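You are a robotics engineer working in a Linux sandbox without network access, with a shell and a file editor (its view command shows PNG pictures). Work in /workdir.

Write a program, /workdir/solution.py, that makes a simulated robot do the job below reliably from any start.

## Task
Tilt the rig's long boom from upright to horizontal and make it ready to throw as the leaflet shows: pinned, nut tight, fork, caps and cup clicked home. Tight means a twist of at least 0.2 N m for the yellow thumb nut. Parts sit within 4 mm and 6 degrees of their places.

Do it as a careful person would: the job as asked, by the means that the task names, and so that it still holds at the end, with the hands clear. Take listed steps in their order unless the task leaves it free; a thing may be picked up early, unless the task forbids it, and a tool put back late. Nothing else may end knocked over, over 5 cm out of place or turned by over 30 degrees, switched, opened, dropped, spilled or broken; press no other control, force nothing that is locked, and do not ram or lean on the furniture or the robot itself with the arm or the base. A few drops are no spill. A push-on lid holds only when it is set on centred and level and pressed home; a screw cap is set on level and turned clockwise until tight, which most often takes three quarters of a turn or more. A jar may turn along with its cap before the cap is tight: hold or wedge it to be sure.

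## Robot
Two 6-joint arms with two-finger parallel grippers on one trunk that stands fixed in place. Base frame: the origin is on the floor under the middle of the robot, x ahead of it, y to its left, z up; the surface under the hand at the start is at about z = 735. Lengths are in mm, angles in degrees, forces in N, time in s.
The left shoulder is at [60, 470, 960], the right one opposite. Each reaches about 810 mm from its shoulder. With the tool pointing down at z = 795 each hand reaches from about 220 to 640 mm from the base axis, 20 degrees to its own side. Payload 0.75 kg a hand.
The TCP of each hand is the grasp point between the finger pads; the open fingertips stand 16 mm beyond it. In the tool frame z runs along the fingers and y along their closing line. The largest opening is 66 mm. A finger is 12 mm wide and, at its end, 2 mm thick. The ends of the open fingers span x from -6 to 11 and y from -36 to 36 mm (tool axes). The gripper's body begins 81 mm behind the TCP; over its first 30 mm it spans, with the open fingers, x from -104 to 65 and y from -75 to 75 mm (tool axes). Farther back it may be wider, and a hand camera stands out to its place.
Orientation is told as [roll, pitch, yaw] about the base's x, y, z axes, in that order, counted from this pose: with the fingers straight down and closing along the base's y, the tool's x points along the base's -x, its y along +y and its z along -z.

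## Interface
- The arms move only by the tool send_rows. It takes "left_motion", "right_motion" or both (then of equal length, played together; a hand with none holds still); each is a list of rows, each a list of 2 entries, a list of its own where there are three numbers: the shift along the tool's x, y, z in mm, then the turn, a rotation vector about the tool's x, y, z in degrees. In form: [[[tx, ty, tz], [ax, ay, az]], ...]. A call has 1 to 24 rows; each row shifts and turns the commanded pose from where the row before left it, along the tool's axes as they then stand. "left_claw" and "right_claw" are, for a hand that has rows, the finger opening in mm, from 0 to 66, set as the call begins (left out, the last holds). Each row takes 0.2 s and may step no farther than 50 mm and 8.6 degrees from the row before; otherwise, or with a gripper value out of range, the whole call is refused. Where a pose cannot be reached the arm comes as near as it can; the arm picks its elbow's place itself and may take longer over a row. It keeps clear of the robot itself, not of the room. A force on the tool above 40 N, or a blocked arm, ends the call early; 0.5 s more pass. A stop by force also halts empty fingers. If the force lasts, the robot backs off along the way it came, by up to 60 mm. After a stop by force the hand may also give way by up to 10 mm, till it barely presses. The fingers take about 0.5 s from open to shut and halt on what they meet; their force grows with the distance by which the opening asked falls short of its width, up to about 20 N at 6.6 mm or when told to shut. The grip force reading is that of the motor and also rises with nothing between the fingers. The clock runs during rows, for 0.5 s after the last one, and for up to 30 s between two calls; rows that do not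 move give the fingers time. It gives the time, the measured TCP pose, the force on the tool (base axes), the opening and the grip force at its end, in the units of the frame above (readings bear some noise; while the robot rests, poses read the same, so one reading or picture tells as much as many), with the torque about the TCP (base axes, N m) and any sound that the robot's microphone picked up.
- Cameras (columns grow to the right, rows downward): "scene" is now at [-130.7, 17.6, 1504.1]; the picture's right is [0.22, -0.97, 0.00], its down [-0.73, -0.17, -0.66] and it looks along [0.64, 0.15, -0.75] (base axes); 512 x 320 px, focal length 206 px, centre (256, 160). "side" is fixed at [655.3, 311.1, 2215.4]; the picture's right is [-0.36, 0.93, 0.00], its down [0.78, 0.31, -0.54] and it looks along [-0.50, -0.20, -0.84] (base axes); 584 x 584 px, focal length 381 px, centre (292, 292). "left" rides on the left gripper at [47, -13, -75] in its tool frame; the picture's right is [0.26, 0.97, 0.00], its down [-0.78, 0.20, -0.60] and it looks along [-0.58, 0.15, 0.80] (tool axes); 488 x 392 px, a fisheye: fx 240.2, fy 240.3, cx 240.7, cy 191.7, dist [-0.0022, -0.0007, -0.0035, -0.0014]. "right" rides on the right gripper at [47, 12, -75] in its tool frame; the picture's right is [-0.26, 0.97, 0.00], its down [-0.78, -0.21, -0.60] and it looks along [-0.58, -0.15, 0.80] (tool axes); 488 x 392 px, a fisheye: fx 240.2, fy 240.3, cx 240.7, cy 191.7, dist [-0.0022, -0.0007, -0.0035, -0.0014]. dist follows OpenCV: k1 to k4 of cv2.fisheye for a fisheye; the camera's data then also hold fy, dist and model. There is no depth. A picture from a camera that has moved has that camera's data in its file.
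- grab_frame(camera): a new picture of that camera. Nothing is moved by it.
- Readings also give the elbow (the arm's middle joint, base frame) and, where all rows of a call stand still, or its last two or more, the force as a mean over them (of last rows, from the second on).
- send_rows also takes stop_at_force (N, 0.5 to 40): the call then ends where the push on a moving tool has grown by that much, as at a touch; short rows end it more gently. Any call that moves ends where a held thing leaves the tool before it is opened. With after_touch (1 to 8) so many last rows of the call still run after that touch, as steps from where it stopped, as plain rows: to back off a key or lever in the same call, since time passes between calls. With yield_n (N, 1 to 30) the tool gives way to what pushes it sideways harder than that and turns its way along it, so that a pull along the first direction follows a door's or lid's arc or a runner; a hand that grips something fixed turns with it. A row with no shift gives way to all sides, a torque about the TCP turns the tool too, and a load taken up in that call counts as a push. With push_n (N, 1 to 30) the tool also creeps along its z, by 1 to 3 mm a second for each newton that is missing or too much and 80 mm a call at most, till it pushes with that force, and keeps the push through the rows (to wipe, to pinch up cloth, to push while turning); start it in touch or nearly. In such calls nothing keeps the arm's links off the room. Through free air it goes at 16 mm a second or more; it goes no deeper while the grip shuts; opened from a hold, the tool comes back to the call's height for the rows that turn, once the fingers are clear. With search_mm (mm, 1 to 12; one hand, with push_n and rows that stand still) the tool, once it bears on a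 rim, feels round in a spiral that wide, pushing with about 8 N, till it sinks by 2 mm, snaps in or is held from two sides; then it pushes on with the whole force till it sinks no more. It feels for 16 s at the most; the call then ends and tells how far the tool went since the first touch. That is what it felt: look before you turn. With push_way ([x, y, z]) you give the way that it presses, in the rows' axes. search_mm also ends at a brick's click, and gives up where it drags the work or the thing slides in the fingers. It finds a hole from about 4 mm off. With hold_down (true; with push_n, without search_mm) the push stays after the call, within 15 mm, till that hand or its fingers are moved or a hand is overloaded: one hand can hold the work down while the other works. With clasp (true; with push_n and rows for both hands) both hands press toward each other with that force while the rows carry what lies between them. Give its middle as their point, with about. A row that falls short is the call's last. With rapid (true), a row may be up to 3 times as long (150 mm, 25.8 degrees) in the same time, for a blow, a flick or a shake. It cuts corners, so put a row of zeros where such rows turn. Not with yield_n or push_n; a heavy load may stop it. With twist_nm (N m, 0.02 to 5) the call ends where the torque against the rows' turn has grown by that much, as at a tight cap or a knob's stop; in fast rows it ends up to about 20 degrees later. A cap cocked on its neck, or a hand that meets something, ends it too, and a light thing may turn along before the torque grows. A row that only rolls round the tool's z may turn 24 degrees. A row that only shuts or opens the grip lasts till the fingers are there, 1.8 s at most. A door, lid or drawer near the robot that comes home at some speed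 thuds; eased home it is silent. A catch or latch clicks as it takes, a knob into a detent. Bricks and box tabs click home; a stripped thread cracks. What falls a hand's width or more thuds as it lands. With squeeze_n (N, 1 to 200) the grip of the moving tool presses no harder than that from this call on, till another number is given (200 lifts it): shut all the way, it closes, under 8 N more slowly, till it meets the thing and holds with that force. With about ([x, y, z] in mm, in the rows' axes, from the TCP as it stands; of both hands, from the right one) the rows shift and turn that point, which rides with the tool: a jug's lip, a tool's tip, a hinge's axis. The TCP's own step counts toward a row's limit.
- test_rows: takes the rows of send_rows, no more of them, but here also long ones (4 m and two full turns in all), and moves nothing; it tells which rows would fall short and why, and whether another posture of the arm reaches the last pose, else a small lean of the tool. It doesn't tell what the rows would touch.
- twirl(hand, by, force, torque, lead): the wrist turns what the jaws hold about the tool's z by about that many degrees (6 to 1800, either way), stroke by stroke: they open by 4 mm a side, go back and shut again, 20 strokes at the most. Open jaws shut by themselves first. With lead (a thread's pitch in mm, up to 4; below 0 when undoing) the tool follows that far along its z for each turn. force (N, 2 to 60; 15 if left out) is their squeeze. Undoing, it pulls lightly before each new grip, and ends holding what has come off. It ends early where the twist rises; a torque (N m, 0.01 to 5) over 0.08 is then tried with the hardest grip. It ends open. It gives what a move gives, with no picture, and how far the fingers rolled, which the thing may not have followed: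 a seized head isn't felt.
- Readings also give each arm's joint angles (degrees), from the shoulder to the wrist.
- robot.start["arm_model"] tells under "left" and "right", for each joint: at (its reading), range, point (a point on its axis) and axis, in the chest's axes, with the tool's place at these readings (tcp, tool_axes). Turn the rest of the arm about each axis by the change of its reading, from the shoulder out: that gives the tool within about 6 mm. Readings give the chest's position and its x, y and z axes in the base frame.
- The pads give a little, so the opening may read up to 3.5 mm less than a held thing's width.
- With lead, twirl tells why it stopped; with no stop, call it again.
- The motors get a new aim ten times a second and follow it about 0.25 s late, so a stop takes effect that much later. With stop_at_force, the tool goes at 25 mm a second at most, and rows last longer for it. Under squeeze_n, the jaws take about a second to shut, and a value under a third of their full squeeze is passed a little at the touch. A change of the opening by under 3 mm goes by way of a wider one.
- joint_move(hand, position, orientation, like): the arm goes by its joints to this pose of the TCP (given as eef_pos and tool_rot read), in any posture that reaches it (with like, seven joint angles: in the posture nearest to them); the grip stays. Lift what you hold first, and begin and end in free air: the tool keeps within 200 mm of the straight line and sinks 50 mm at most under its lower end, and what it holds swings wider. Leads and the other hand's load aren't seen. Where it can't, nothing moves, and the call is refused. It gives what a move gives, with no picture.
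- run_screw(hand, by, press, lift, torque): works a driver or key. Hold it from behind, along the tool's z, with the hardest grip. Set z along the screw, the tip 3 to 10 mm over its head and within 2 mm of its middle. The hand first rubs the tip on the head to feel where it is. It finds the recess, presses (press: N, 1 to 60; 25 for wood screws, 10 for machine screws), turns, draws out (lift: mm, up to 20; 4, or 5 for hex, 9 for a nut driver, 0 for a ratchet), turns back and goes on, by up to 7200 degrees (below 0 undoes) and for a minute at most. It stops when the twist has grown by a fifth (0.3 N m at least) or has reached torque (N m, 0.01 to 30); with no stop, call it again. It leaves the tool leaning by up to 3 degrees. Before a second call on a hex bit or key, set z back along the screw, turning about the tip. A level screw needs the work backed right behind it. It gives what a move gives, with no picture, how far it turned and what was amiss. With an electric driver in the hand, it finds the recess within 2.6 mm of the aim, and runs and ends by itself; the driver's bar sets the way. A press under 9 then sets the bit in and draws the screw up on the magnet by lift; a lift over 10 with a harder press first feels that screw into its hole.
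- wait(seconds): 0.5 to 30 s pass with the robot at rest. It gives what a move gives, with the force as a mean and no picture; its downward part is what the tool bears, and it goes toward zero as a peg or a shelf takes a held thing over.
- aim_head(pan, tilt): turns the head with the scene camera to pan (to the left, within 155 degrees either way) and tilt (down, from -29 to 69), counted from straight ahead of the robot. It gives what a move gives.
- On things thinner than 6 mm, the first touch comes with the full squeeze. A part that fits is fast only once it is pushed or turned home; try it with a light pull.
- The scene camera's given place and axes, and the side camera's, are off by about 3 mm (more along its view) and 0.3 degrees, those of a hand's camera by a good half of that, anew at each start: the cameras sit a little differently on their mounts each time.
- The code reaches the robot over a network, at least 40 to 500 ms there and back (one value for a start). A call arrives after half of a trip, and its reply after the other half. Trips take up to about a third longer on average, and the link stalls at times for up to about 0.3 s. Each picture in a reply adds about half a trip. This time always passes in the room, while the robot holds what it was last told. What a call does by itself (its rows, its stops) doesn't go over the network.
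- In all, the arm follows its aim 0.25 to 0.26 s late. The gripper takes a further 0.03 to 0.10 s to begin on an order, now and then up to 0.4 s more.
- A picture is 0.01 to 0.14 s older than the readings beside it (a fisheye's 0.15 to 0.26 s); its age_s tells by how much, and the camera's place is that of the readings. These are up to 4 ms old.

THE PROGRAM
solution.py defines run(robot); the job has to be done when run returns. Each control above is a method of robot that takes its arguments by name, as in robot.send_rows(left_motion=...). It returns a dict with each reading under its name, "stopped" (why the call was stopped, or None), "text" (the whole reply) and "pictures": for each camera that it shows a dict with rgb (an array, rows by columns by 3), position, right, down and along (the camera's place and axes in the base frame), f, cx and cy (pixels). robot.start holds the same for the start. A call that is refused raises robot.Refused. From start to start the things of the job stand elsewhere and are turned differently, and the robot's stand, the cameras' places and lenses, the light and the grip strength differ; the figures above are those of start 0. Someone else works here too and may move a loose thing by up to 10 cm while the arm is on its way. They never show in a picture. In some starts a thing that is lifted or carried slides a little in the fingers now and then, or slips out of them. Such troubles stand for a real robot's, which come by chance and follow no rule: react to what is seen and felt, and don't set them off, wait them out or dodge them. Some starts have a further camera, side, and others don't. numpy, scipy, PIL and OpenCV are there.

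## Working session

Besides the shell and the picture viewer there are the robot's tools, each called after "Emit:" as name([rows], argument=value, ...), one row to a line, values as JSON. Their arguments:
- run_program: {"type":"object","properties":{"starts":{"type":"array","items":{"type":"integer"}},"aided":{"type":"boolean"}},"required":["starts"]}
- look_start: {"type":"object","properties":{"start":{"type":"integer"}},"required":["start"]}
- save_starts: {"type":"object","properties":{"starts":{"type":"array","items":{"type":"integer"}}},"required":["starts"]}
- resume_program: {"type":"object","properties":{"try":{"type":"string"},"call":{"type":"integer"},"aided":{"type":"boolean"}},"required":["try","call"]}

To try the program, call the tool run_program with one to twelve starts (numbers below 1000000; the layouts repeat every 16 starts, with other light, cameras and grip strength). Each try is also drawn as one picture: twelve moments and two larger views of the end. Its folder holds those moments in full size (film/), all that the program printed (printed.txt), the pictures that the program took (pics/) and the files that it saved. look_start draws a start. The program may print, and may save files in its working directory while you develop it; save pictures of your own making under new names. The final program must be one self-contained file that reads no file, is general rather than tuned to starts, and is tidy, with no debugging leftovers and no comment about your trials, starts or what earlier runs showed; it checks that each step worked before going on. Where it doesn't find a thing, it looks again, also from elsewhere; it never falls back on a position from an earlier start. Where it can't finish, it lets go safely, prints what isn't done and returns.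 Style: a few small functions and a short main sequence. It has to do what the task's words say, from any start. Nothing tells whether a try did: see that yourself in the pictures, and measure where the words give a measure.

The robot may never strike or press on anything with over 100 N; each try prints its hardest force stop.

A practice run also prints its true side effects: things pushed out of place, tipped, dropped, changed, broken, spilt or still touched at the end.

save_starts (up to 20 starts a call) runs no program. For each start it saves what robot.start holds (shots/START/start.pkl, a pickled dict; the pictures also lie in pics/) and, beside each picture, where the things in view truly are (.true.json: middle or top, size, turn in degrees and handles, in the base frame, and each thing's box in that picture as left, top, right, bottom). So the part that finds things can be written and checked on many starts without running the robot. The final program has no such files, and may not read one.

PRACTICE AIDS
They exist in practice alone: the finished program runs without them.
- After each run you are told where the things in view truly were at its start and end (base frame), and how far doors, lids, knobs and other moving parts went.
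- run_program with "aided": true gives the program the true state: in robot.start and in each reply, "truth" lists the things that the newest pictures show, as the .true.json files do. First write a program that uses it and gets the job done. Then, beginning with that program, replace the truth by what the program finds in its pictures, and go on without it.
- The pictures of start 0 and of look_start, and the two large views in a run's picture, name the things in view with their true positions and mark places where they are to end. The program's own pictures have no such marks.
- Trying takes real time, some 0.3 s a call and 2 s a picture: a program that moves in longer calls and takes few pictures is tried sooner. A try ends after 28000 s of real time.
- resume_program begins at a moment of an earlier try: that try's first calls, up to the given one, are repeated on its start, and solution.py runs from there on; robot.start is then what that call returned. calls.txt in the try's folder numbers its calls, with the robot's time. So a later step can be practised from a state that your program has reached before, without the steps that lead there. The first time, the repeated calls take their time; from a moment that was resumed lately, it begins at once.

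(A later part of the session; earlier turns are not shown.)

View /tmp/m.png

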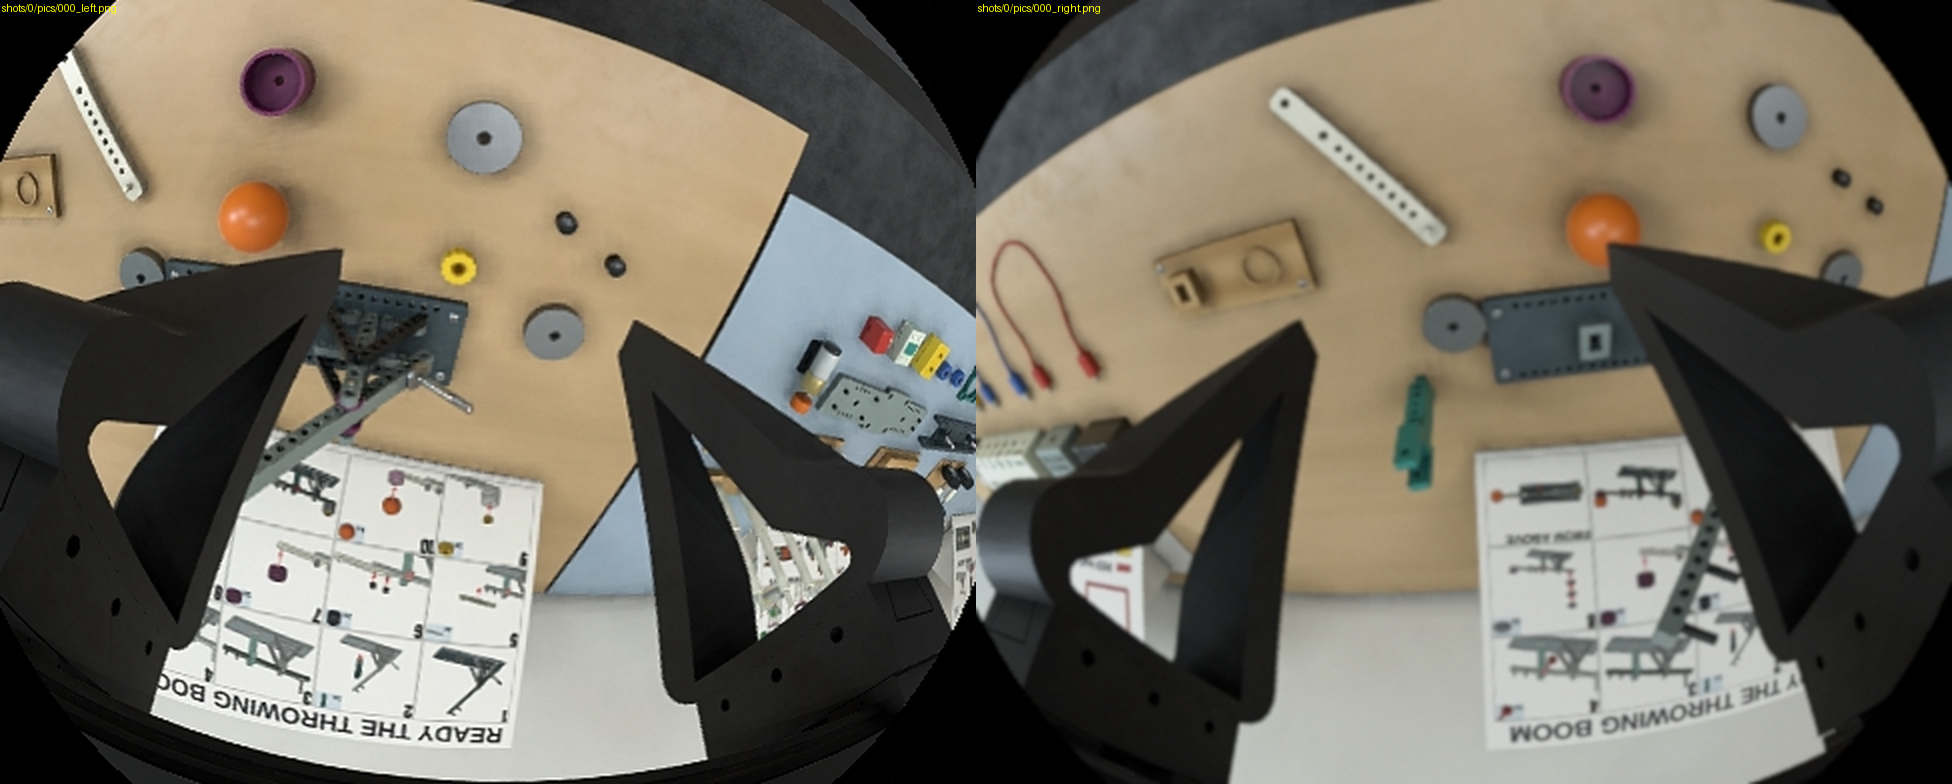

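View /tmp/m2.png

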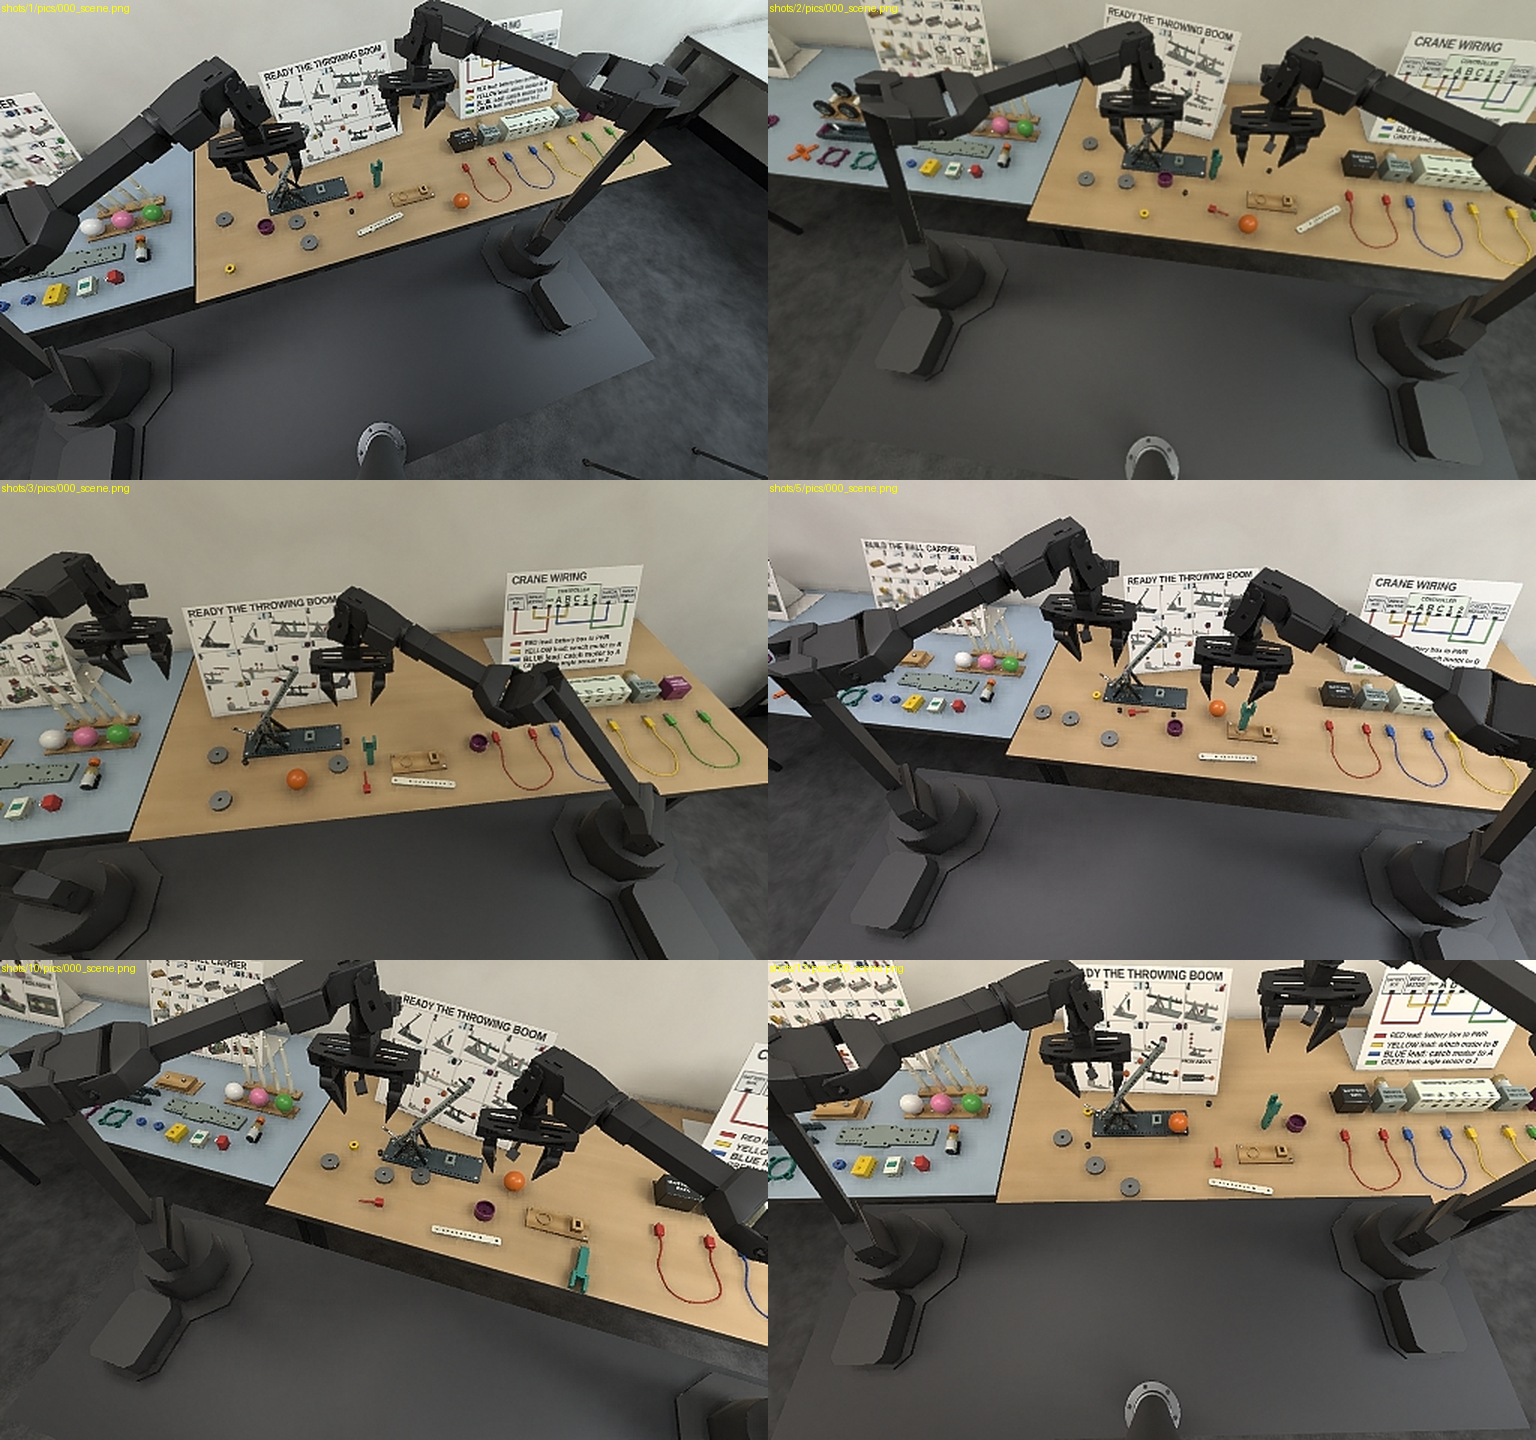

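```bash
cd /workdir; cat > w/base0.py <<'E'
import numpy as np, cv2, os, sys, time, pickle
from scipy.spatial.transform import Rotation as Rot
np.set_printoptions(precision=1, suppress=True, linewidth=160)
R0 = np.diag([-1., 1., -1.])
def rpy(r, p, y): return Rot.from_euler('xyz', [r, p, y], degrees=True).as_matrix() @ R0
def torpy(R): return Rot.from_matrix(R @ R0.T).as_euler('xyz', degrees=True)
class Hand:
    def __init__(s, robot, side):
        s.robot, s.side = robot, side
        s.take(robot.start); s.cp, s.cR = s.p.copy(), s.R.copy()
    def take(s, r):
        s.r = r
        s.p = np.array(r[s.side + '_eef_pos']); s.R = rpy(*r[s.side + '_tool_rot'])
    def rows(s, p, R, step=40, ang=7.5):
        d = np.array(p, float) - s.cp
        rv = Rot.from_matrix(s.cR.T @ R).as_rotvec(degrees=True)
        n = int(max(1, np.ceil(np.linalg.norm(d) / step), np.ceil(np.linalg.norm(rv) / ang)))
        dR = Rot.from_rotvec(rv / n, degrees=True).as_matrix()
        out = []; C = s.cR
        for i in range(n):
            out.append([(C.T @ d / n).tolist(), (rv / n).tolist()]); C = C @ dR
        return out
    def go(s, p, R=None, claw=None, step=40, **kw):
        R = s.cR if R is None else R
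        rows = s.rows(p, R, step)
        for i in range(0, len(rows), 24):
            a = {s.side + '_motion': rows[i:i + 24]}
            if claw is not None: a[s.side + '_claw'] = claw
            r = s.robot.send_rows(**a, **kw)
        s.cp, s.cR = np.array(p, float), R
        s.take(r)
        print(s.side, 'go', s.cp, torpy(R), '->', s.p, torpy(s.R), 'F', r[s.side + '_wrist_force'], r['stopped'], list(r.get('pictures', {})), 't', r['t'])
        return r
E
cat w/base0.py > solution.py; cat >> solution.py <<'E'
def run(robot):
    print(os.getcwd(), os.path.exists('/workdir/w/base0.py'), os.cpu_count())
    L = Hand(robot, 'left'); Rr = Hand(robot, 'right')
    r = Rr.go([330, -330, 1000])
    print(r['text'])
    r = robot.grab_frame(camera='scene'); print(r['text'])
    for (x, y, z) in [(560, 170, 1010), (620, 150, 960), (620, 50, 960), (620, -40, 960)]:
        r = L.go([x, y, z], rpy(0, -45, -15))
        robot.grab_frame(camera='left')
    L.go([560, 200, 1010], rpy(0, -45, -15))
    for (x, y, z) in [(640, 200, 900), (640, 200, 850)]:
        r = L.go([x, y, z], rpy(0, -35, -25))
        robot.grab_frame(camera='left')
    print(r['text'])
E
```

```text
(no output)
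```

Emit:
run_program(starts=[0], aided=true)

```text
start 0: the program ran to its end; ended at 13 s after 15 calls; force stops 0; side effects: none; picture: runs/002_start0/film.png
truly, at the start (base frame, mm): trigger pin middle [543.0, -321.0, 744.0], turned -45.0 degrees; boom extension middle [346.0, -175.0, 744.0], turned 34.0 degrees; throwing ball middle [413.0, -18.0, 761.0], turned -84.0 degrees; counterweight disc middle [484.0, -135.0, 741.0], turned 76.0 degrees; counterweight disc middle [477.0, 223.0, 741.0], turned 48.0 degrees; counterweight disc middle [336.0, 130.0, 741.0], turned -116.0 degrees; fork post middle [541.0, -173.0, 790.0], turned 99.0 degrees; locking cap middle [406.0, 251.0, 742.0], turned -78.0 degrees; locking cap middle [383.0, 203.0, 742.0], turned -135.0 degrees; ball cup middle [317.0, -13.0, 747.0], turned -176.0 degrees; yellow thumb nut middle [434.0, 134.0, 742.0], turned 129.0 degrees; rig boom middle [509.0, 49.0, 875.0], turned to 55.0 degrees (shut -8.0, open 58.0); boom leaflet middle [747.0, 61.0, 868.0], turned -94.0 degrees
truly, at the end (base frame, mm): trigger pin middle [543.0, -321.0, 744.0], turned -45.0 degrees; boom extension middle [346.0, -175.0, 744.0], turned 34.0 degrees; throwing ball middle [413.0, -18.0, 761.0], turned -84.0 degrees; counterweight disc middle [484.0, -135.0, 741.0], turned 76.0 degrees; counterweight disc middle [477.0, 223.0, 741.0], turned 48.0 degrees; counterweight disc middle [336.0, 130.0, 741.0], turned -116.0 degrees; fork post middle [541.0, -173.0, 790.0], turned 99.0 degrees; locking cap middle [383.0, 203.0, 742.0], turned -135.0 degrees; ball cup middle [317.0, -13.0, 747.0], turned -176.0 degrees; yellow thumb nut middle [434.0, 134.0, 742.0], turned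 129.0 degrees; boom leaflet middle [747.0, 61.0, 868.0], turned -94.0 degrees; rack post middle [633.0, 491.0, 833.0], turned -90.0 degrees; rig boom middle [509.0, 49.0, 875.0], turned to 55.0 degrees (shut -8.0, open 58.0); green cargo ball middle [563.0, 478.0, 769.0], turned 90.0 degrees; rack post middle [633.0, 537.0, 833.0], turned -90.0 degrees; pink cargo ball middle [563.0, 560.0, 769.0], turned 90.0 degrees
truly, parts that move: rig boom turns from -8 (shut) to 58 (open) degrees: 55 at the start, 55 to 55 on the way, 55 at the end
330. -330. 1000.] [-0.6  0.3  0. ] -> [ 329.6 -327.1  997.2] [-0.3  1.   0.1] F [6.2, 3.4, 2.1] None [] t 1.8
t: 1.8
left_eef_pos: [332.6, 121.4, 994.7]
left_tool_rot: [0.6, 0.5, 0.0]
left_wrist_force: [-1.1, 2.3, -1.0]
left_wrist_torque: [-0.15, -0.08, 0.0]
left_opening: 66.0
left_grasp_force: 0.0
left_joint angles: [52.0, 17.6, 0.0, 78.9, 0.0, 84.3, 51.9]
left_elbow: [149.7, 355.4, 1227.7]
right_eef_pos: [329.6, -327.1, 997.2]
right_tool_rot: [-0.3, 1.0, 0.1]
right_wrist_force: [6.2, 3.4, 2.1]
right_wrist_torque: [-0.15, 0.13, -0.02]
right_opening: 66.0
right_grasp_force: 0.1
right_joint angles: [27.8, -8.1, 0.0, 111.3, 0.2, 77.9, 27.6]
right_elbow: [76.3, -461.7, 1263.7]
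right joints allow a turn about the tool's z of: [140.0, -200.0]
chest position: [-0.1, -0.1, 959.9]
chest axes: [[1.0, 0.0, 0.0], [0.0, 1.0, 0.0], [0.0, 0.0, 1.0]]
head pan, tilt: [13.0, 48.6]
taken
left go [ 560.  170. 1010.] [ -0. -45. -15.] -> [ 557.2  166.1 1017.8] [ -0.7 -45.4 -14.4] F [1.4, -1.9, 3.4] None [] t 4.2
left go [620. 150. 960.] [ -0. -45. -15.] -> [616.2 146.4 962.2] [ -0.4 -44.7 -14.9] F [-10.1, 7.4, -2.6] None [] t 5.6
left go [620.  50. 960.] [ -0. -45. -15.] -> [622.1  51.1 959.9] [ -0.3 -44.8 -14.7] F [-12.9, 12.4, -3.1] None [] t 7.0
left go [620. -40. 960.] [ -0. -45. -15.] -> [622.4  27.5 960.3] [ -0.2 -44.8 -14.8] F [-4.2, 4.8, 0.7] None [] t 8.0
left go [ 560.  200. 1010.] [ -0. -45. -15.] -> [558.1 263.3 998. ] [ -0.2 -43.6 -14.9] F [8.6, -4.4, 0.5] None [] t 10.5
left go [640. 200. 900.] [  0. -35. -25.] -> [636.5 263.5 900.2] [ -0.8 -35.1 -24.8] F [-9.4, 3.4, -1.8] None [] t 11.9
left go [640. 200. 850.] [  0. -35. -25.] -> [642.3 262.9 857.1] [ -1.  -35.5 -24.7] F [3.0, -0.6, 3.5] None [] t 13.0
t: 13.0
left_eef_pos: [642.3, 262.9, 857.1]
left_tool_rot: [-1.0, -35.5, -24.7]
left_wrist_force: [3.0, -0.6, 3.5]
left_wrist_torque: [0.06, 0.21, -0.06]
left_opening: 66.0
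left_grasp_force: 0.1
left_joint angles: [18.0, 39.1, 0.0, 77.7, 10.4, 28.3, -14.7]
left_elbow: [282.8, 396.1, 1156.1]
right_eef_pos: [328.6, -329.1, 996.5]
right_tool_rot: [-0.2, 1.0, 0.0]
right_wrist_force: [4.1, 2.1, 0.6]
right_wrist_torque: [-0.05, 0.08, -0.03]
right_opening: 66.0
right_grasp_force: 0.1
right_joint angles: [27.5, -8.4, 0.0, 111.8, 0.3, 77.7, 27.4]
right_elbow: [74.0, -463.2, 1266.7]
left joints allow a turn about the tool's z of: [160.0, -190.0]
chest position: [-0.1, -0.1, 959.9]
chest axes: [[1.0, 0.0, 0.0], [0.0, 1.0, 0.0], [0.0, 0.0, 1.0]]
head pan, tilt: [13.0, 48.6]
```

```bash
cd /workdir; ls -R runs/002_start0; head -3 runs/002_start0/printed.txt; cat runs/002_start0/calls.txt | cut -c1-250
```

```text
runs/002_start0:
calls.txt
film
film.png
pics
printed.txt
solution.py

runs/002_start0/film:
00_0s.png
01_0s.png
02_2s.png
03_2s.png
04_2s.png
05_7s.png
06_7s.png
07_13s.png
08_13s.png
09_13s.png
10_13s.png
11_13s.png

runs/002_start0/pics:
000_left.json
000_left.png
000_right.json
000_right.png
000_scene.json
000_scene.png
000_side.json
000_side.png
002_scene.json
002_scene.png
004_left.json
004_left.png
006_left.json
006_left.png
009_left.json
009_left.png
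011_left.json
011_left.png
014_left.json
014_left.png
017_left.json
017_left.png
/workdir/runs/002_start0 True 2
right go [ 330. -330. 1000.] [-0.6  0.3  0. ] -> [ 329.6 -327.1  997.2] [-0.3  1.   0.1] F [6.2, 3.4, 2.1] None [] t 1.8
t: 1.8
1 1.8 s send_rows
2 1.9 s grab_frame
3 4.2 s send_rows
4 4.3 s grab_frame
5 5.6 s send_rows
6 5.7 s grab_frame
7 7.0 s send_rows
8 7.1 s grab_frame
9 8.0 s send_rows
10 8.1 s grab_frame
11 10.5 s send_rows
12 11.9 s send_rows
13 12.0 s grab_frame
14 13.0 s send_rows
15 13.1 s grab_frame
```

View /workdir/runs/002_start0/film.png

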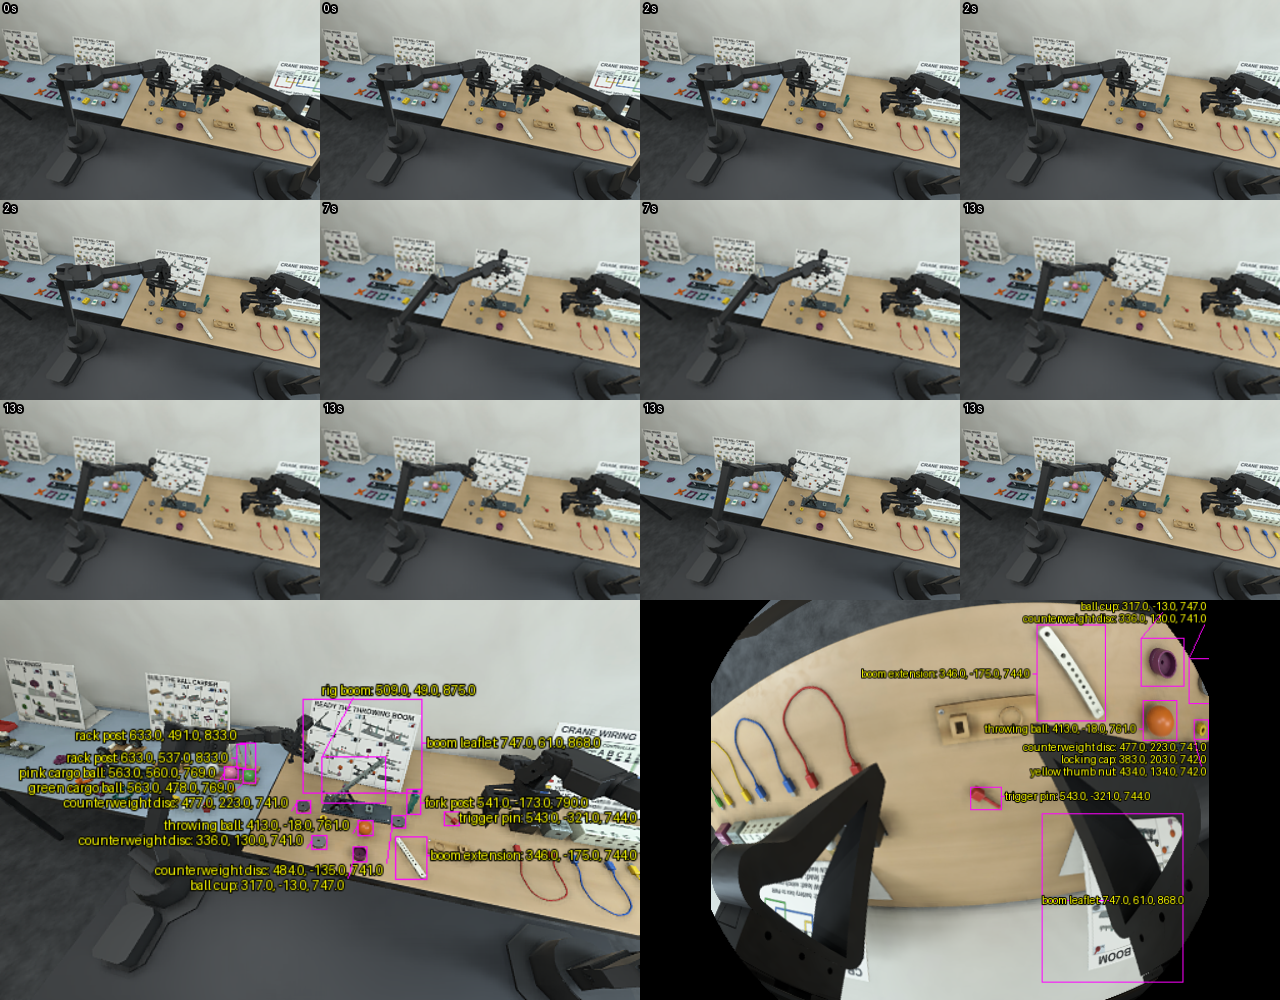

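```bash
cd /workdir; python3 - <<'E'
from PIL import Image
ims=[Image.open(f'runs/002_start0/pics/{n}_left.png').rotate(180).resize((976,784),Image.LANCZOS) for n in ['004','006','009','011']]
M=Image.new('RGB',(1952,1568))
for k,i in enumerate(ims): M.paste(i,((k%2)*976,(k//2)*784))
M.save('/tmp/m.png')
E
```

```text
(no output)
```

View /tmp/m.png

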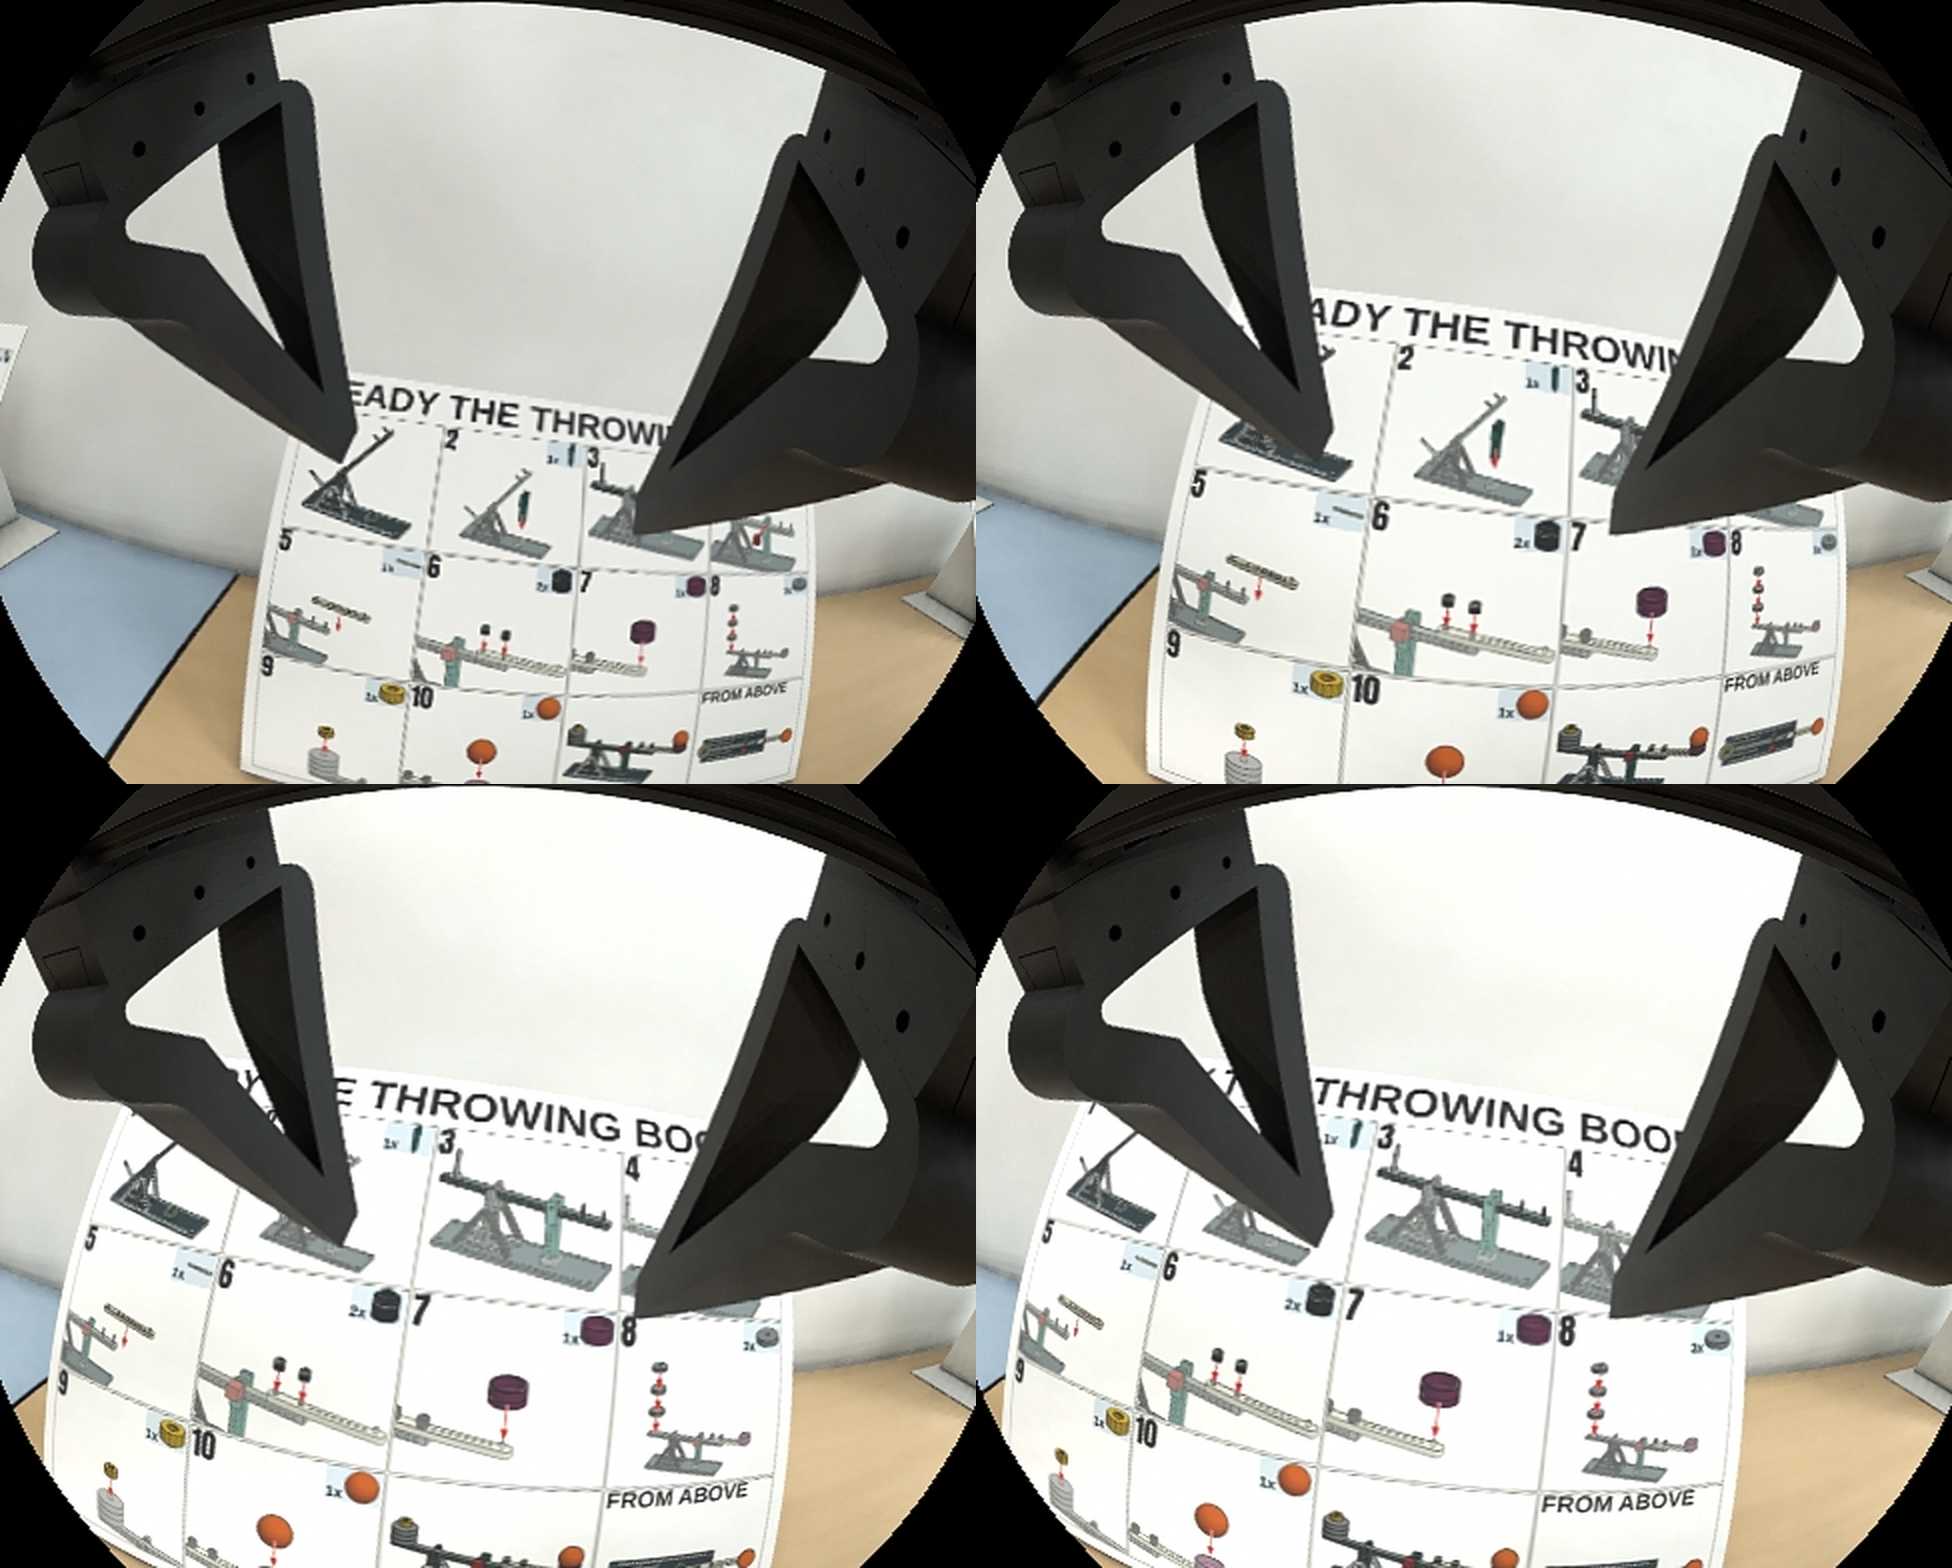

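```bash
cd /workdir; cat > w/dev.py <<'E'
import numpy as np, cv2, os, sys, time, pickle
from scipy.spatial.transform import Rotation as Rot
np.set_printoptions(precision=1, suppress=True, linewidth=160)
R0 = np.diag([-1., 1., -1.])
def rpy(r, p, y): return Rot.from_euler('xyz', [r, p, y], degrees=True).as_matrix() @ R0
def torpy(R): return Rot.from_matrix(R @ R0.T).as_euler('xyz', degrees=True)
def rv(v): return Rot.from_rotvec(v, degrees=True).as_matrix()
def aim(az, tilt, spin=0):
    "tool leaning by tilt toward azimuth az, spun about its own z"
    return rpy(0, -tilt, az) @ rv([0, 0, spin])
class Log:
    def __init__(s, robot):
        s.robot = robot; s.start = robot.start; s.log = [('start', {}, robot.start)]; s.last = robot.start
        s.Refused = robot.Refused
    def __getattr__(s, n):
        f = getattr(s.robot, n)
        def g(**k):
            t=time.time(); r = f(**k); r['wall']=time.time()-t
            if 't' in r: s.last = r
            else: r['state'] = {a: b for a, b in s.last.items() if a != 'pictures'}
            s.log.append((n, k, r)); return r
        return g
    def save(s): pickle.dump(s.log, open('log.pkl', 'wb'))
class Hand:
    def __init__(s, robot, side):
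        s.robot, s.side = robot, side
        s.take(robot.start); s.cp, s.cR = s.p.copy(), s.R.copy()
    def take(s, r):
        s.r = r
        s.p = np.array(r[s.side + '_eef_pos']); s.R = rpy(*r[s.side + '_tool_rot'])
    def rows(s, p, R, step=40, ang=7.5):
        d = np.array(p, float) - s.cp
        rv = Rot.from_matrix(s.cR.T @ R).as_rotvec(degrees=True)
        n = int(max(1, np.ceil(np.linalg.norm(d) / step), np.ceil(np.linalg.norm(rv) / ang)))
        dR = Rot.from_rotvec(rv / n, degrees=True).as_matrix()
        out = []; C = s.cR
        for i in range(n):
            out.append([(C.T @ d / n).tolist(), (rv / n).tolist()]); C = C @ dR
        return out
    def go(s, p, R=None, claw=None, step=40, still=0, **kw):
        R = s.cR if R is None else R
        rows = s.rows(p, R, step) + [[[0,0,0],[0,0,0]]]*still
        for i in range(0, len(rows), 24):
            a = {s.side + '_motion': rows[i:i + 24]}
            if claw is not None: a[s.side + '_claw'] = claw
            r = s.robot.send_rows(**a, **kw)
        s.cp, s.cR = np.array(p, float), R
        s.take(r)
        extra=[l for l in r['text'].split('\n') if not l.startswith(('t:','left_','right_','chest','head','left joints','right joints'))]
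        print(s.side, 'go', s.cp, torpy(R), '->', s.p-s.cp, Rot.from_matrix(s.R@R.T).as_rotvec(degrees=True), 'F', r[s.side + '_wrist_force'], 'o', r[s.side+'_opening'], r['stopped'], 't', r['t'], 'w%.1f'%r.get('wall',0), extra)
        if np.linalg.norm(s.p - s.cp) > 20 or r['stopped']: s.cp, s.cR = s.p.copy(), s.R.copy()
        return r
    def view(s, target, R, dist, pix=(0, -25), **kw):
        "put the target at this distance and at these angles in the picture"
        sg = -1 if s.side == 'left' else 1
        c = np.array([47, 12.5 * sg, -75.]); al = np.array([-.58, -.15 * sg, .8]); dn = np.array([-.78, -.205 * sg, -.6]); rt = np.cross(dn, al)
        d = al + np.tan(np.radians(pix[0])) * rt + np.tan(np.radians(pix[1])) * dn; d /= np.linalg.norm(d)
        s.go(np.array(target) - R @ (c + d * dist), R, still=2, **kw)
        return s.robot.grab_frame(camera=s.side)
E
cat > solution.py <<'E'
import sys; sys.path.insert(0,'/workdir/w')
from dev import *
def run(robot):
    robot=Log(robot)
    L = Hand(robot, 'left'); R = Hand(robot, 'right')
    R.go([330, -330, 1000]); L.go([400,200,1060])
    # leaflet
    L.go([560,200,1040],aim(-15,40))
    for y,z in [(200,920),(110,920),(200,790),(200,860)]:
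        x=740-(1000-z)*0.35
        L.view([x,y,z],aim(-20,50),150,(0,-15))
    L.go([520,260,1000],aim(-20,40))
    # rig from the left and above
    L.view([509,100,800],aim(-80,35),200)
    L.view([509,100,830],aim(-80,55),150)
    L.view([509,100,830],aim(-50,50),160)
    L.view([509,75,830],aim(-15,55),170)
    L.view([509,75,900],aim(-15,55),170)
    L.view([509,40,900],aim(-10,40),190)
    L.view([509,40,780],aim(-10,40),250)
    L.view([509,0,750],aim(-10,35),200)
    L.go([350,100,1060],aim(-20,10))
    L.view([509,50,760],aim(-30,0),380)
    L.go([330,330,1000],aim(-20,0))
    R.go([450,-200,1060],aim(40,20))
    R.view([509,0,760],aim(70,20),300)
    R.view([509,0,940],aim(70,40),150)
    R.view([509,0,760],aim(70,35),220)
    R.view([509,-10,760],aim(30,35),180)
    R.go([500,-150,1040],aim(30,30))
    for y,z in [(-70,920),(20,920),(-70,800),(20,800)]:
        x=740-(1000-z)*0.35
        R.view([x,y,z],aim(20,45 if z>900 else 20),150 if z>900 else 200,(0,-15))
    robot.save()
E
```

```text
(no output)
```

Emit:
run_program(starts=[0], aided=true)

```text
start 0: the program ran to its end; ended at 51 s after 50 calls; force stops 0; side effects: none; picture: runs/003_start0/film.png
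truly, at the start (base frame, mm): trigger pin middle [543.0, -321.0, 744.0], turned -45.0 degrees; boom extension middle [346.0, -175.0, 744.0], turned 34.0 degrees; throwing ball middle [413.0, -18.0, 761.0], turned -84.0 degrees; counterweight disc middle [484.0, -135.0, 741.0], turned 76.0 degrees; counterweight disc middle [477.0, 223.0, 741.0], turned 48.0 degrees; counterweight disc middle [336.0, 130.0, 741.0], turned -116.0 degrees; fork post middle [541.0, -173.0, 790.0], turned 99.0 degrees; locking cap middle [406.0, 251.0, 742.0], turned -78.0 degrees; locking cap middle [383.0, 203.0, 742.0], turned -135.0 degrees; ball cup middle [317.0, -13.0, 747.0], turned -176.0 degrees; yellow thumb nut middle [434.0, 134.0, 742.0], turned 129.0 degrees; rig boom middle [509.0, 49.0, 875.0], turned to 55.0 degrees (shut -8.0, open 58.0); boom leaflet middle [747.0, 61.0, 868.0], turned -94.0 degrees
truly, at the end (base frame, mm): trigger pin middle [543.0, -321.0, 744.0], turned -45.0 degrees; boom extension middle [346.0, -175.0, 744.0], turned 34.0 degrees; throwing ball middle [413.0, -18.0, 761.0], turned -84.0 degrees; counterweight disc middle [484.0, -135.0, 741.0], turned 76.0 degrees; counterweight disc middle [477.0, 223.0, 741.0], turned 48.0 degrees; counterweight disc middle [336.0, 130.0, 741.0], turned -116.0 degrees; fork post middle [541.0, -173.0, 790.0], turned 99.0 degrees; locking cap middle [406.0, 251.0, 742.0], turned -78.0 degrees; locking cap middle [383.0, 203.0, 742.0], turned -135.0 degrees; ball cup middle [317.0, -13.0, 747.0], turned -176.0 degrees; yellow thumb nut middle [434.0, 134.0, 742.0], turned 129.0 degrees; rig boom middle [509.0, 49.0, 875.0], turned to 55.0 degrees (shut -8.0, open 58.0); boom leaflet middle [747.0,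 61.0, 868.0], turned -94.0 degrees; drive motor middle [451.0, 511.0, 752.0], turned -84.0 degrees; green cargo ball middle [563.0, 478.0, 769.0], turned 90.0 degrees
truly, parts that move: rig boom turns from -8 (shut) to 58 (open) degrees: 55 at the start, 55 to 55 on the way, 55 at the end
35. -10.] -> [ 6.8 -2.5 18.4] [-1.3 -1.6 -0.3] F [-6.5, 10.5, 0.0] o 66.0 None t 28.7 w1.8 []
left go [ 350.  100. 1060.] [  0. -10. -20.] -> [-3.   2.8 -1. ] [ 0.1 -1.  -0.4] F [-0.6, 0.8, -5.7] o 66.0 None t 31.1 w1.6 []
left go [ 482.    58.4 1057.1] [  0.   0. -30.] -> [-71.4  22.8  20. ] [-2.4 -7.8  5.2] F [-11.0, 11.9, -8.4] o 66.0 None t 32.2 w0.9 ['left hand out of reach, approached as far as the arm can: row 3 (row 3: joint 4, 5 at its end (1 is at the shoulder); short by 36.0 mm and 4.0 degrees)']
left go [ 330.  330. 1000.] [  0.   0. -20.] -> [  48.4 -147.    33.3] [ 1.4 -5.2 -2.9] F [7.9, -7.4, 3.3] o 66.0 None t 33.8 w1.2 ['left hand out of reach, approached as far as the arm can: row 4 (row 4: joint 4 at its end (1 is at the shoulder); short by 39.0 mm and 3.0 degrees)']
right go [ 450. -200. 1060.] [  0. -20.  40.] -> [-4.1 -4.2  1.9] [ 0.   0.4 -0.5] F [-6.8, -5.0, -3.1] o 66.0 None t 35.6 w1.8 []
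right go [477.4 -80.  961.6] [ -0. -20.  70.] -> [-1.5 -2.4  2.8] [ 0.1 -0.  -0.3] F [-9.7, -7.3, -2.9] o 66.0 None t 37.5 w1.4 []
right go [ 502.6  -32.5 1006.4] [  0. -40.  70.] -> [-2.5 -1.6 -4.5] [-0.2  0.8  0.2] F [-1.1, -0.6, 0.7] o 66.0 None t 39.2 w1.2 []
right go [484.1 -73.3 877.3] [  0. -35.  70.] -> [-0.6  1.6  8.2] [ 0.7 -0.6  0.3] F [1.4, 0.8, 2.7] o 66.0 None t 41.2 w1.6 []
right go [468.8 -37.4 849.7] [  0. -35.  30.] -> [ 1.2 -2.4  4.1] [ 0.4 -0.1 -0. ] F [-5.7, -7.8, 1.9] o 66.0 None t 43.5 w1.8 []
right go [ 500. -150. 1040.] [  0. -30.  30.] -> [ -0.1   2.6 -19.2] [-0.7  1.3 -0.1] F [0.2, 0.4, -4.3] o 66.0 None t 45.5 w1.7 []
right go [664.3 -86.  960.7] [ -0. -45.  20.] -> [-4.5  0.7  1.5] [0.3 0.3 0.2] F [-14.9, -11.0, -2.2] o 66.0 None t 47.5 w2.0 []
right go [664.3   4.  960.7] [ -0. -45.  20.] -> [ -2.8 -70.1  -0.2] [0.3 0.3 0.1] F [-3.5, -3.8, 0.1] o 66.0 None t 48.6 w0.8 ['right hand out of reach, approached as far as the arm can: row 1 (row 1: the arm is stretched; short by 9.0 mm and 0.0 degrees)']
right go [610.5 -85.4 895.6] [  0. -20.  20.] -> [37.8 14.2 36.8] [  6.1 -17.3  -0.1] F [2.2, 1.7, -1.1] o 66.0 None t 49.8 w0.9 ['right hand out of reach, approached as far as the arm can: row 2 (row 2: the arm is stretched; short by 20.0 mm and 6.0 degrees)']
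right go [610.5   4.6 895.6] [  0. -20.  20.] -> [ 36.  -75.1  40.3] [  6.4 -16.9   0.2] F [-2.6, -2.8, -0.4] o 66.0 None t 50.8 w0.7 ['right hand out of reach, approached as far as the arm can: row 1 (row 1: the arm is stretched; short by 30.0 mm and 6.0 degrees)']
```

```bash
cd /workdir; ls runs runs/*3_start0/pics | grep -v json
```

```text
runs:
002_start0
003_start0

runs/003_start0/pics:
000_left.png
000_right.png
000_scene.png
000_side.png
006_left.png
008_left.png
011_left.png
013_left.png
017_left.png
019_left.png
021_left.png
024_left.png
026_left.png
028_left.png
030_left.png
033_left.png
036_left.png
041_right.png
044_right.png
046_right.png
048_right.png
052_right.png
054_right.png
056_right.png
059_right.png
```

```bash
cd /workdir; cat > w/v.py <<'E'
import sys,glob
from PIL import Image, ImageDraw
run=glob.glob(f'/workdir/runs/{int(sys.argv[1]):03d}_*')[0]; cols=int(sys.argv[2]); sc=float(sys.argv[3])
ims=[]
for n in sys.argv[4:]:
    crop=None
    if ':' in n: n,c=n.split(':'); crop=tuple(map(int,c.split(',')))
    f=glob.glob(f'{run}/pics/{int(n):03d}_*.png')[0]
    im=Image.open(f).convert('RGB')
    if 'left' in f or 'right' in f: im=im.rotate(180)
    if crop: im=im.crop(crop)
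    im=im.resize((int(im.width*sc),int(im.height*sc)),Image.LANCZOS)
    ImageDraw.Draw(im).text((2,2),f.split('/')[-1],fill=(255,0,0)); ims.append(im)
w=max(i.width for i in ims);h=max(i.height for i in ims)
M=Image.new('RGB',(w*cols,h*((len(ims)+cols-1)//cols)))
for k,i in enumerate(ims): M.paste(i,((k%cols)*w,(k//cols)*h))
M.save('/tmp/m.png')
E
python3 w/v.py 3 3 1.6 6:40,100,460,392 8:40,100,460,392 11:40,100,460,392 13:40,100,460,392 52:40,100,460,392 56:40,100,460,392; cp /tmp/m.png /tmp/m2.png;  python3 w/v.py 3 3 1.6 17:40,100,460,392 19:40,100,460,392 21:40,100,460,392 24:40,100,460,392 26:40,100,460,392 28:40,100,460,392 30:40,100,460,392 33:40,100,460,392 41:40,100,460,392 44:40,100,460,392 46:40,100,460,392 48:40,100,460,392
```

```text
(no output)
```

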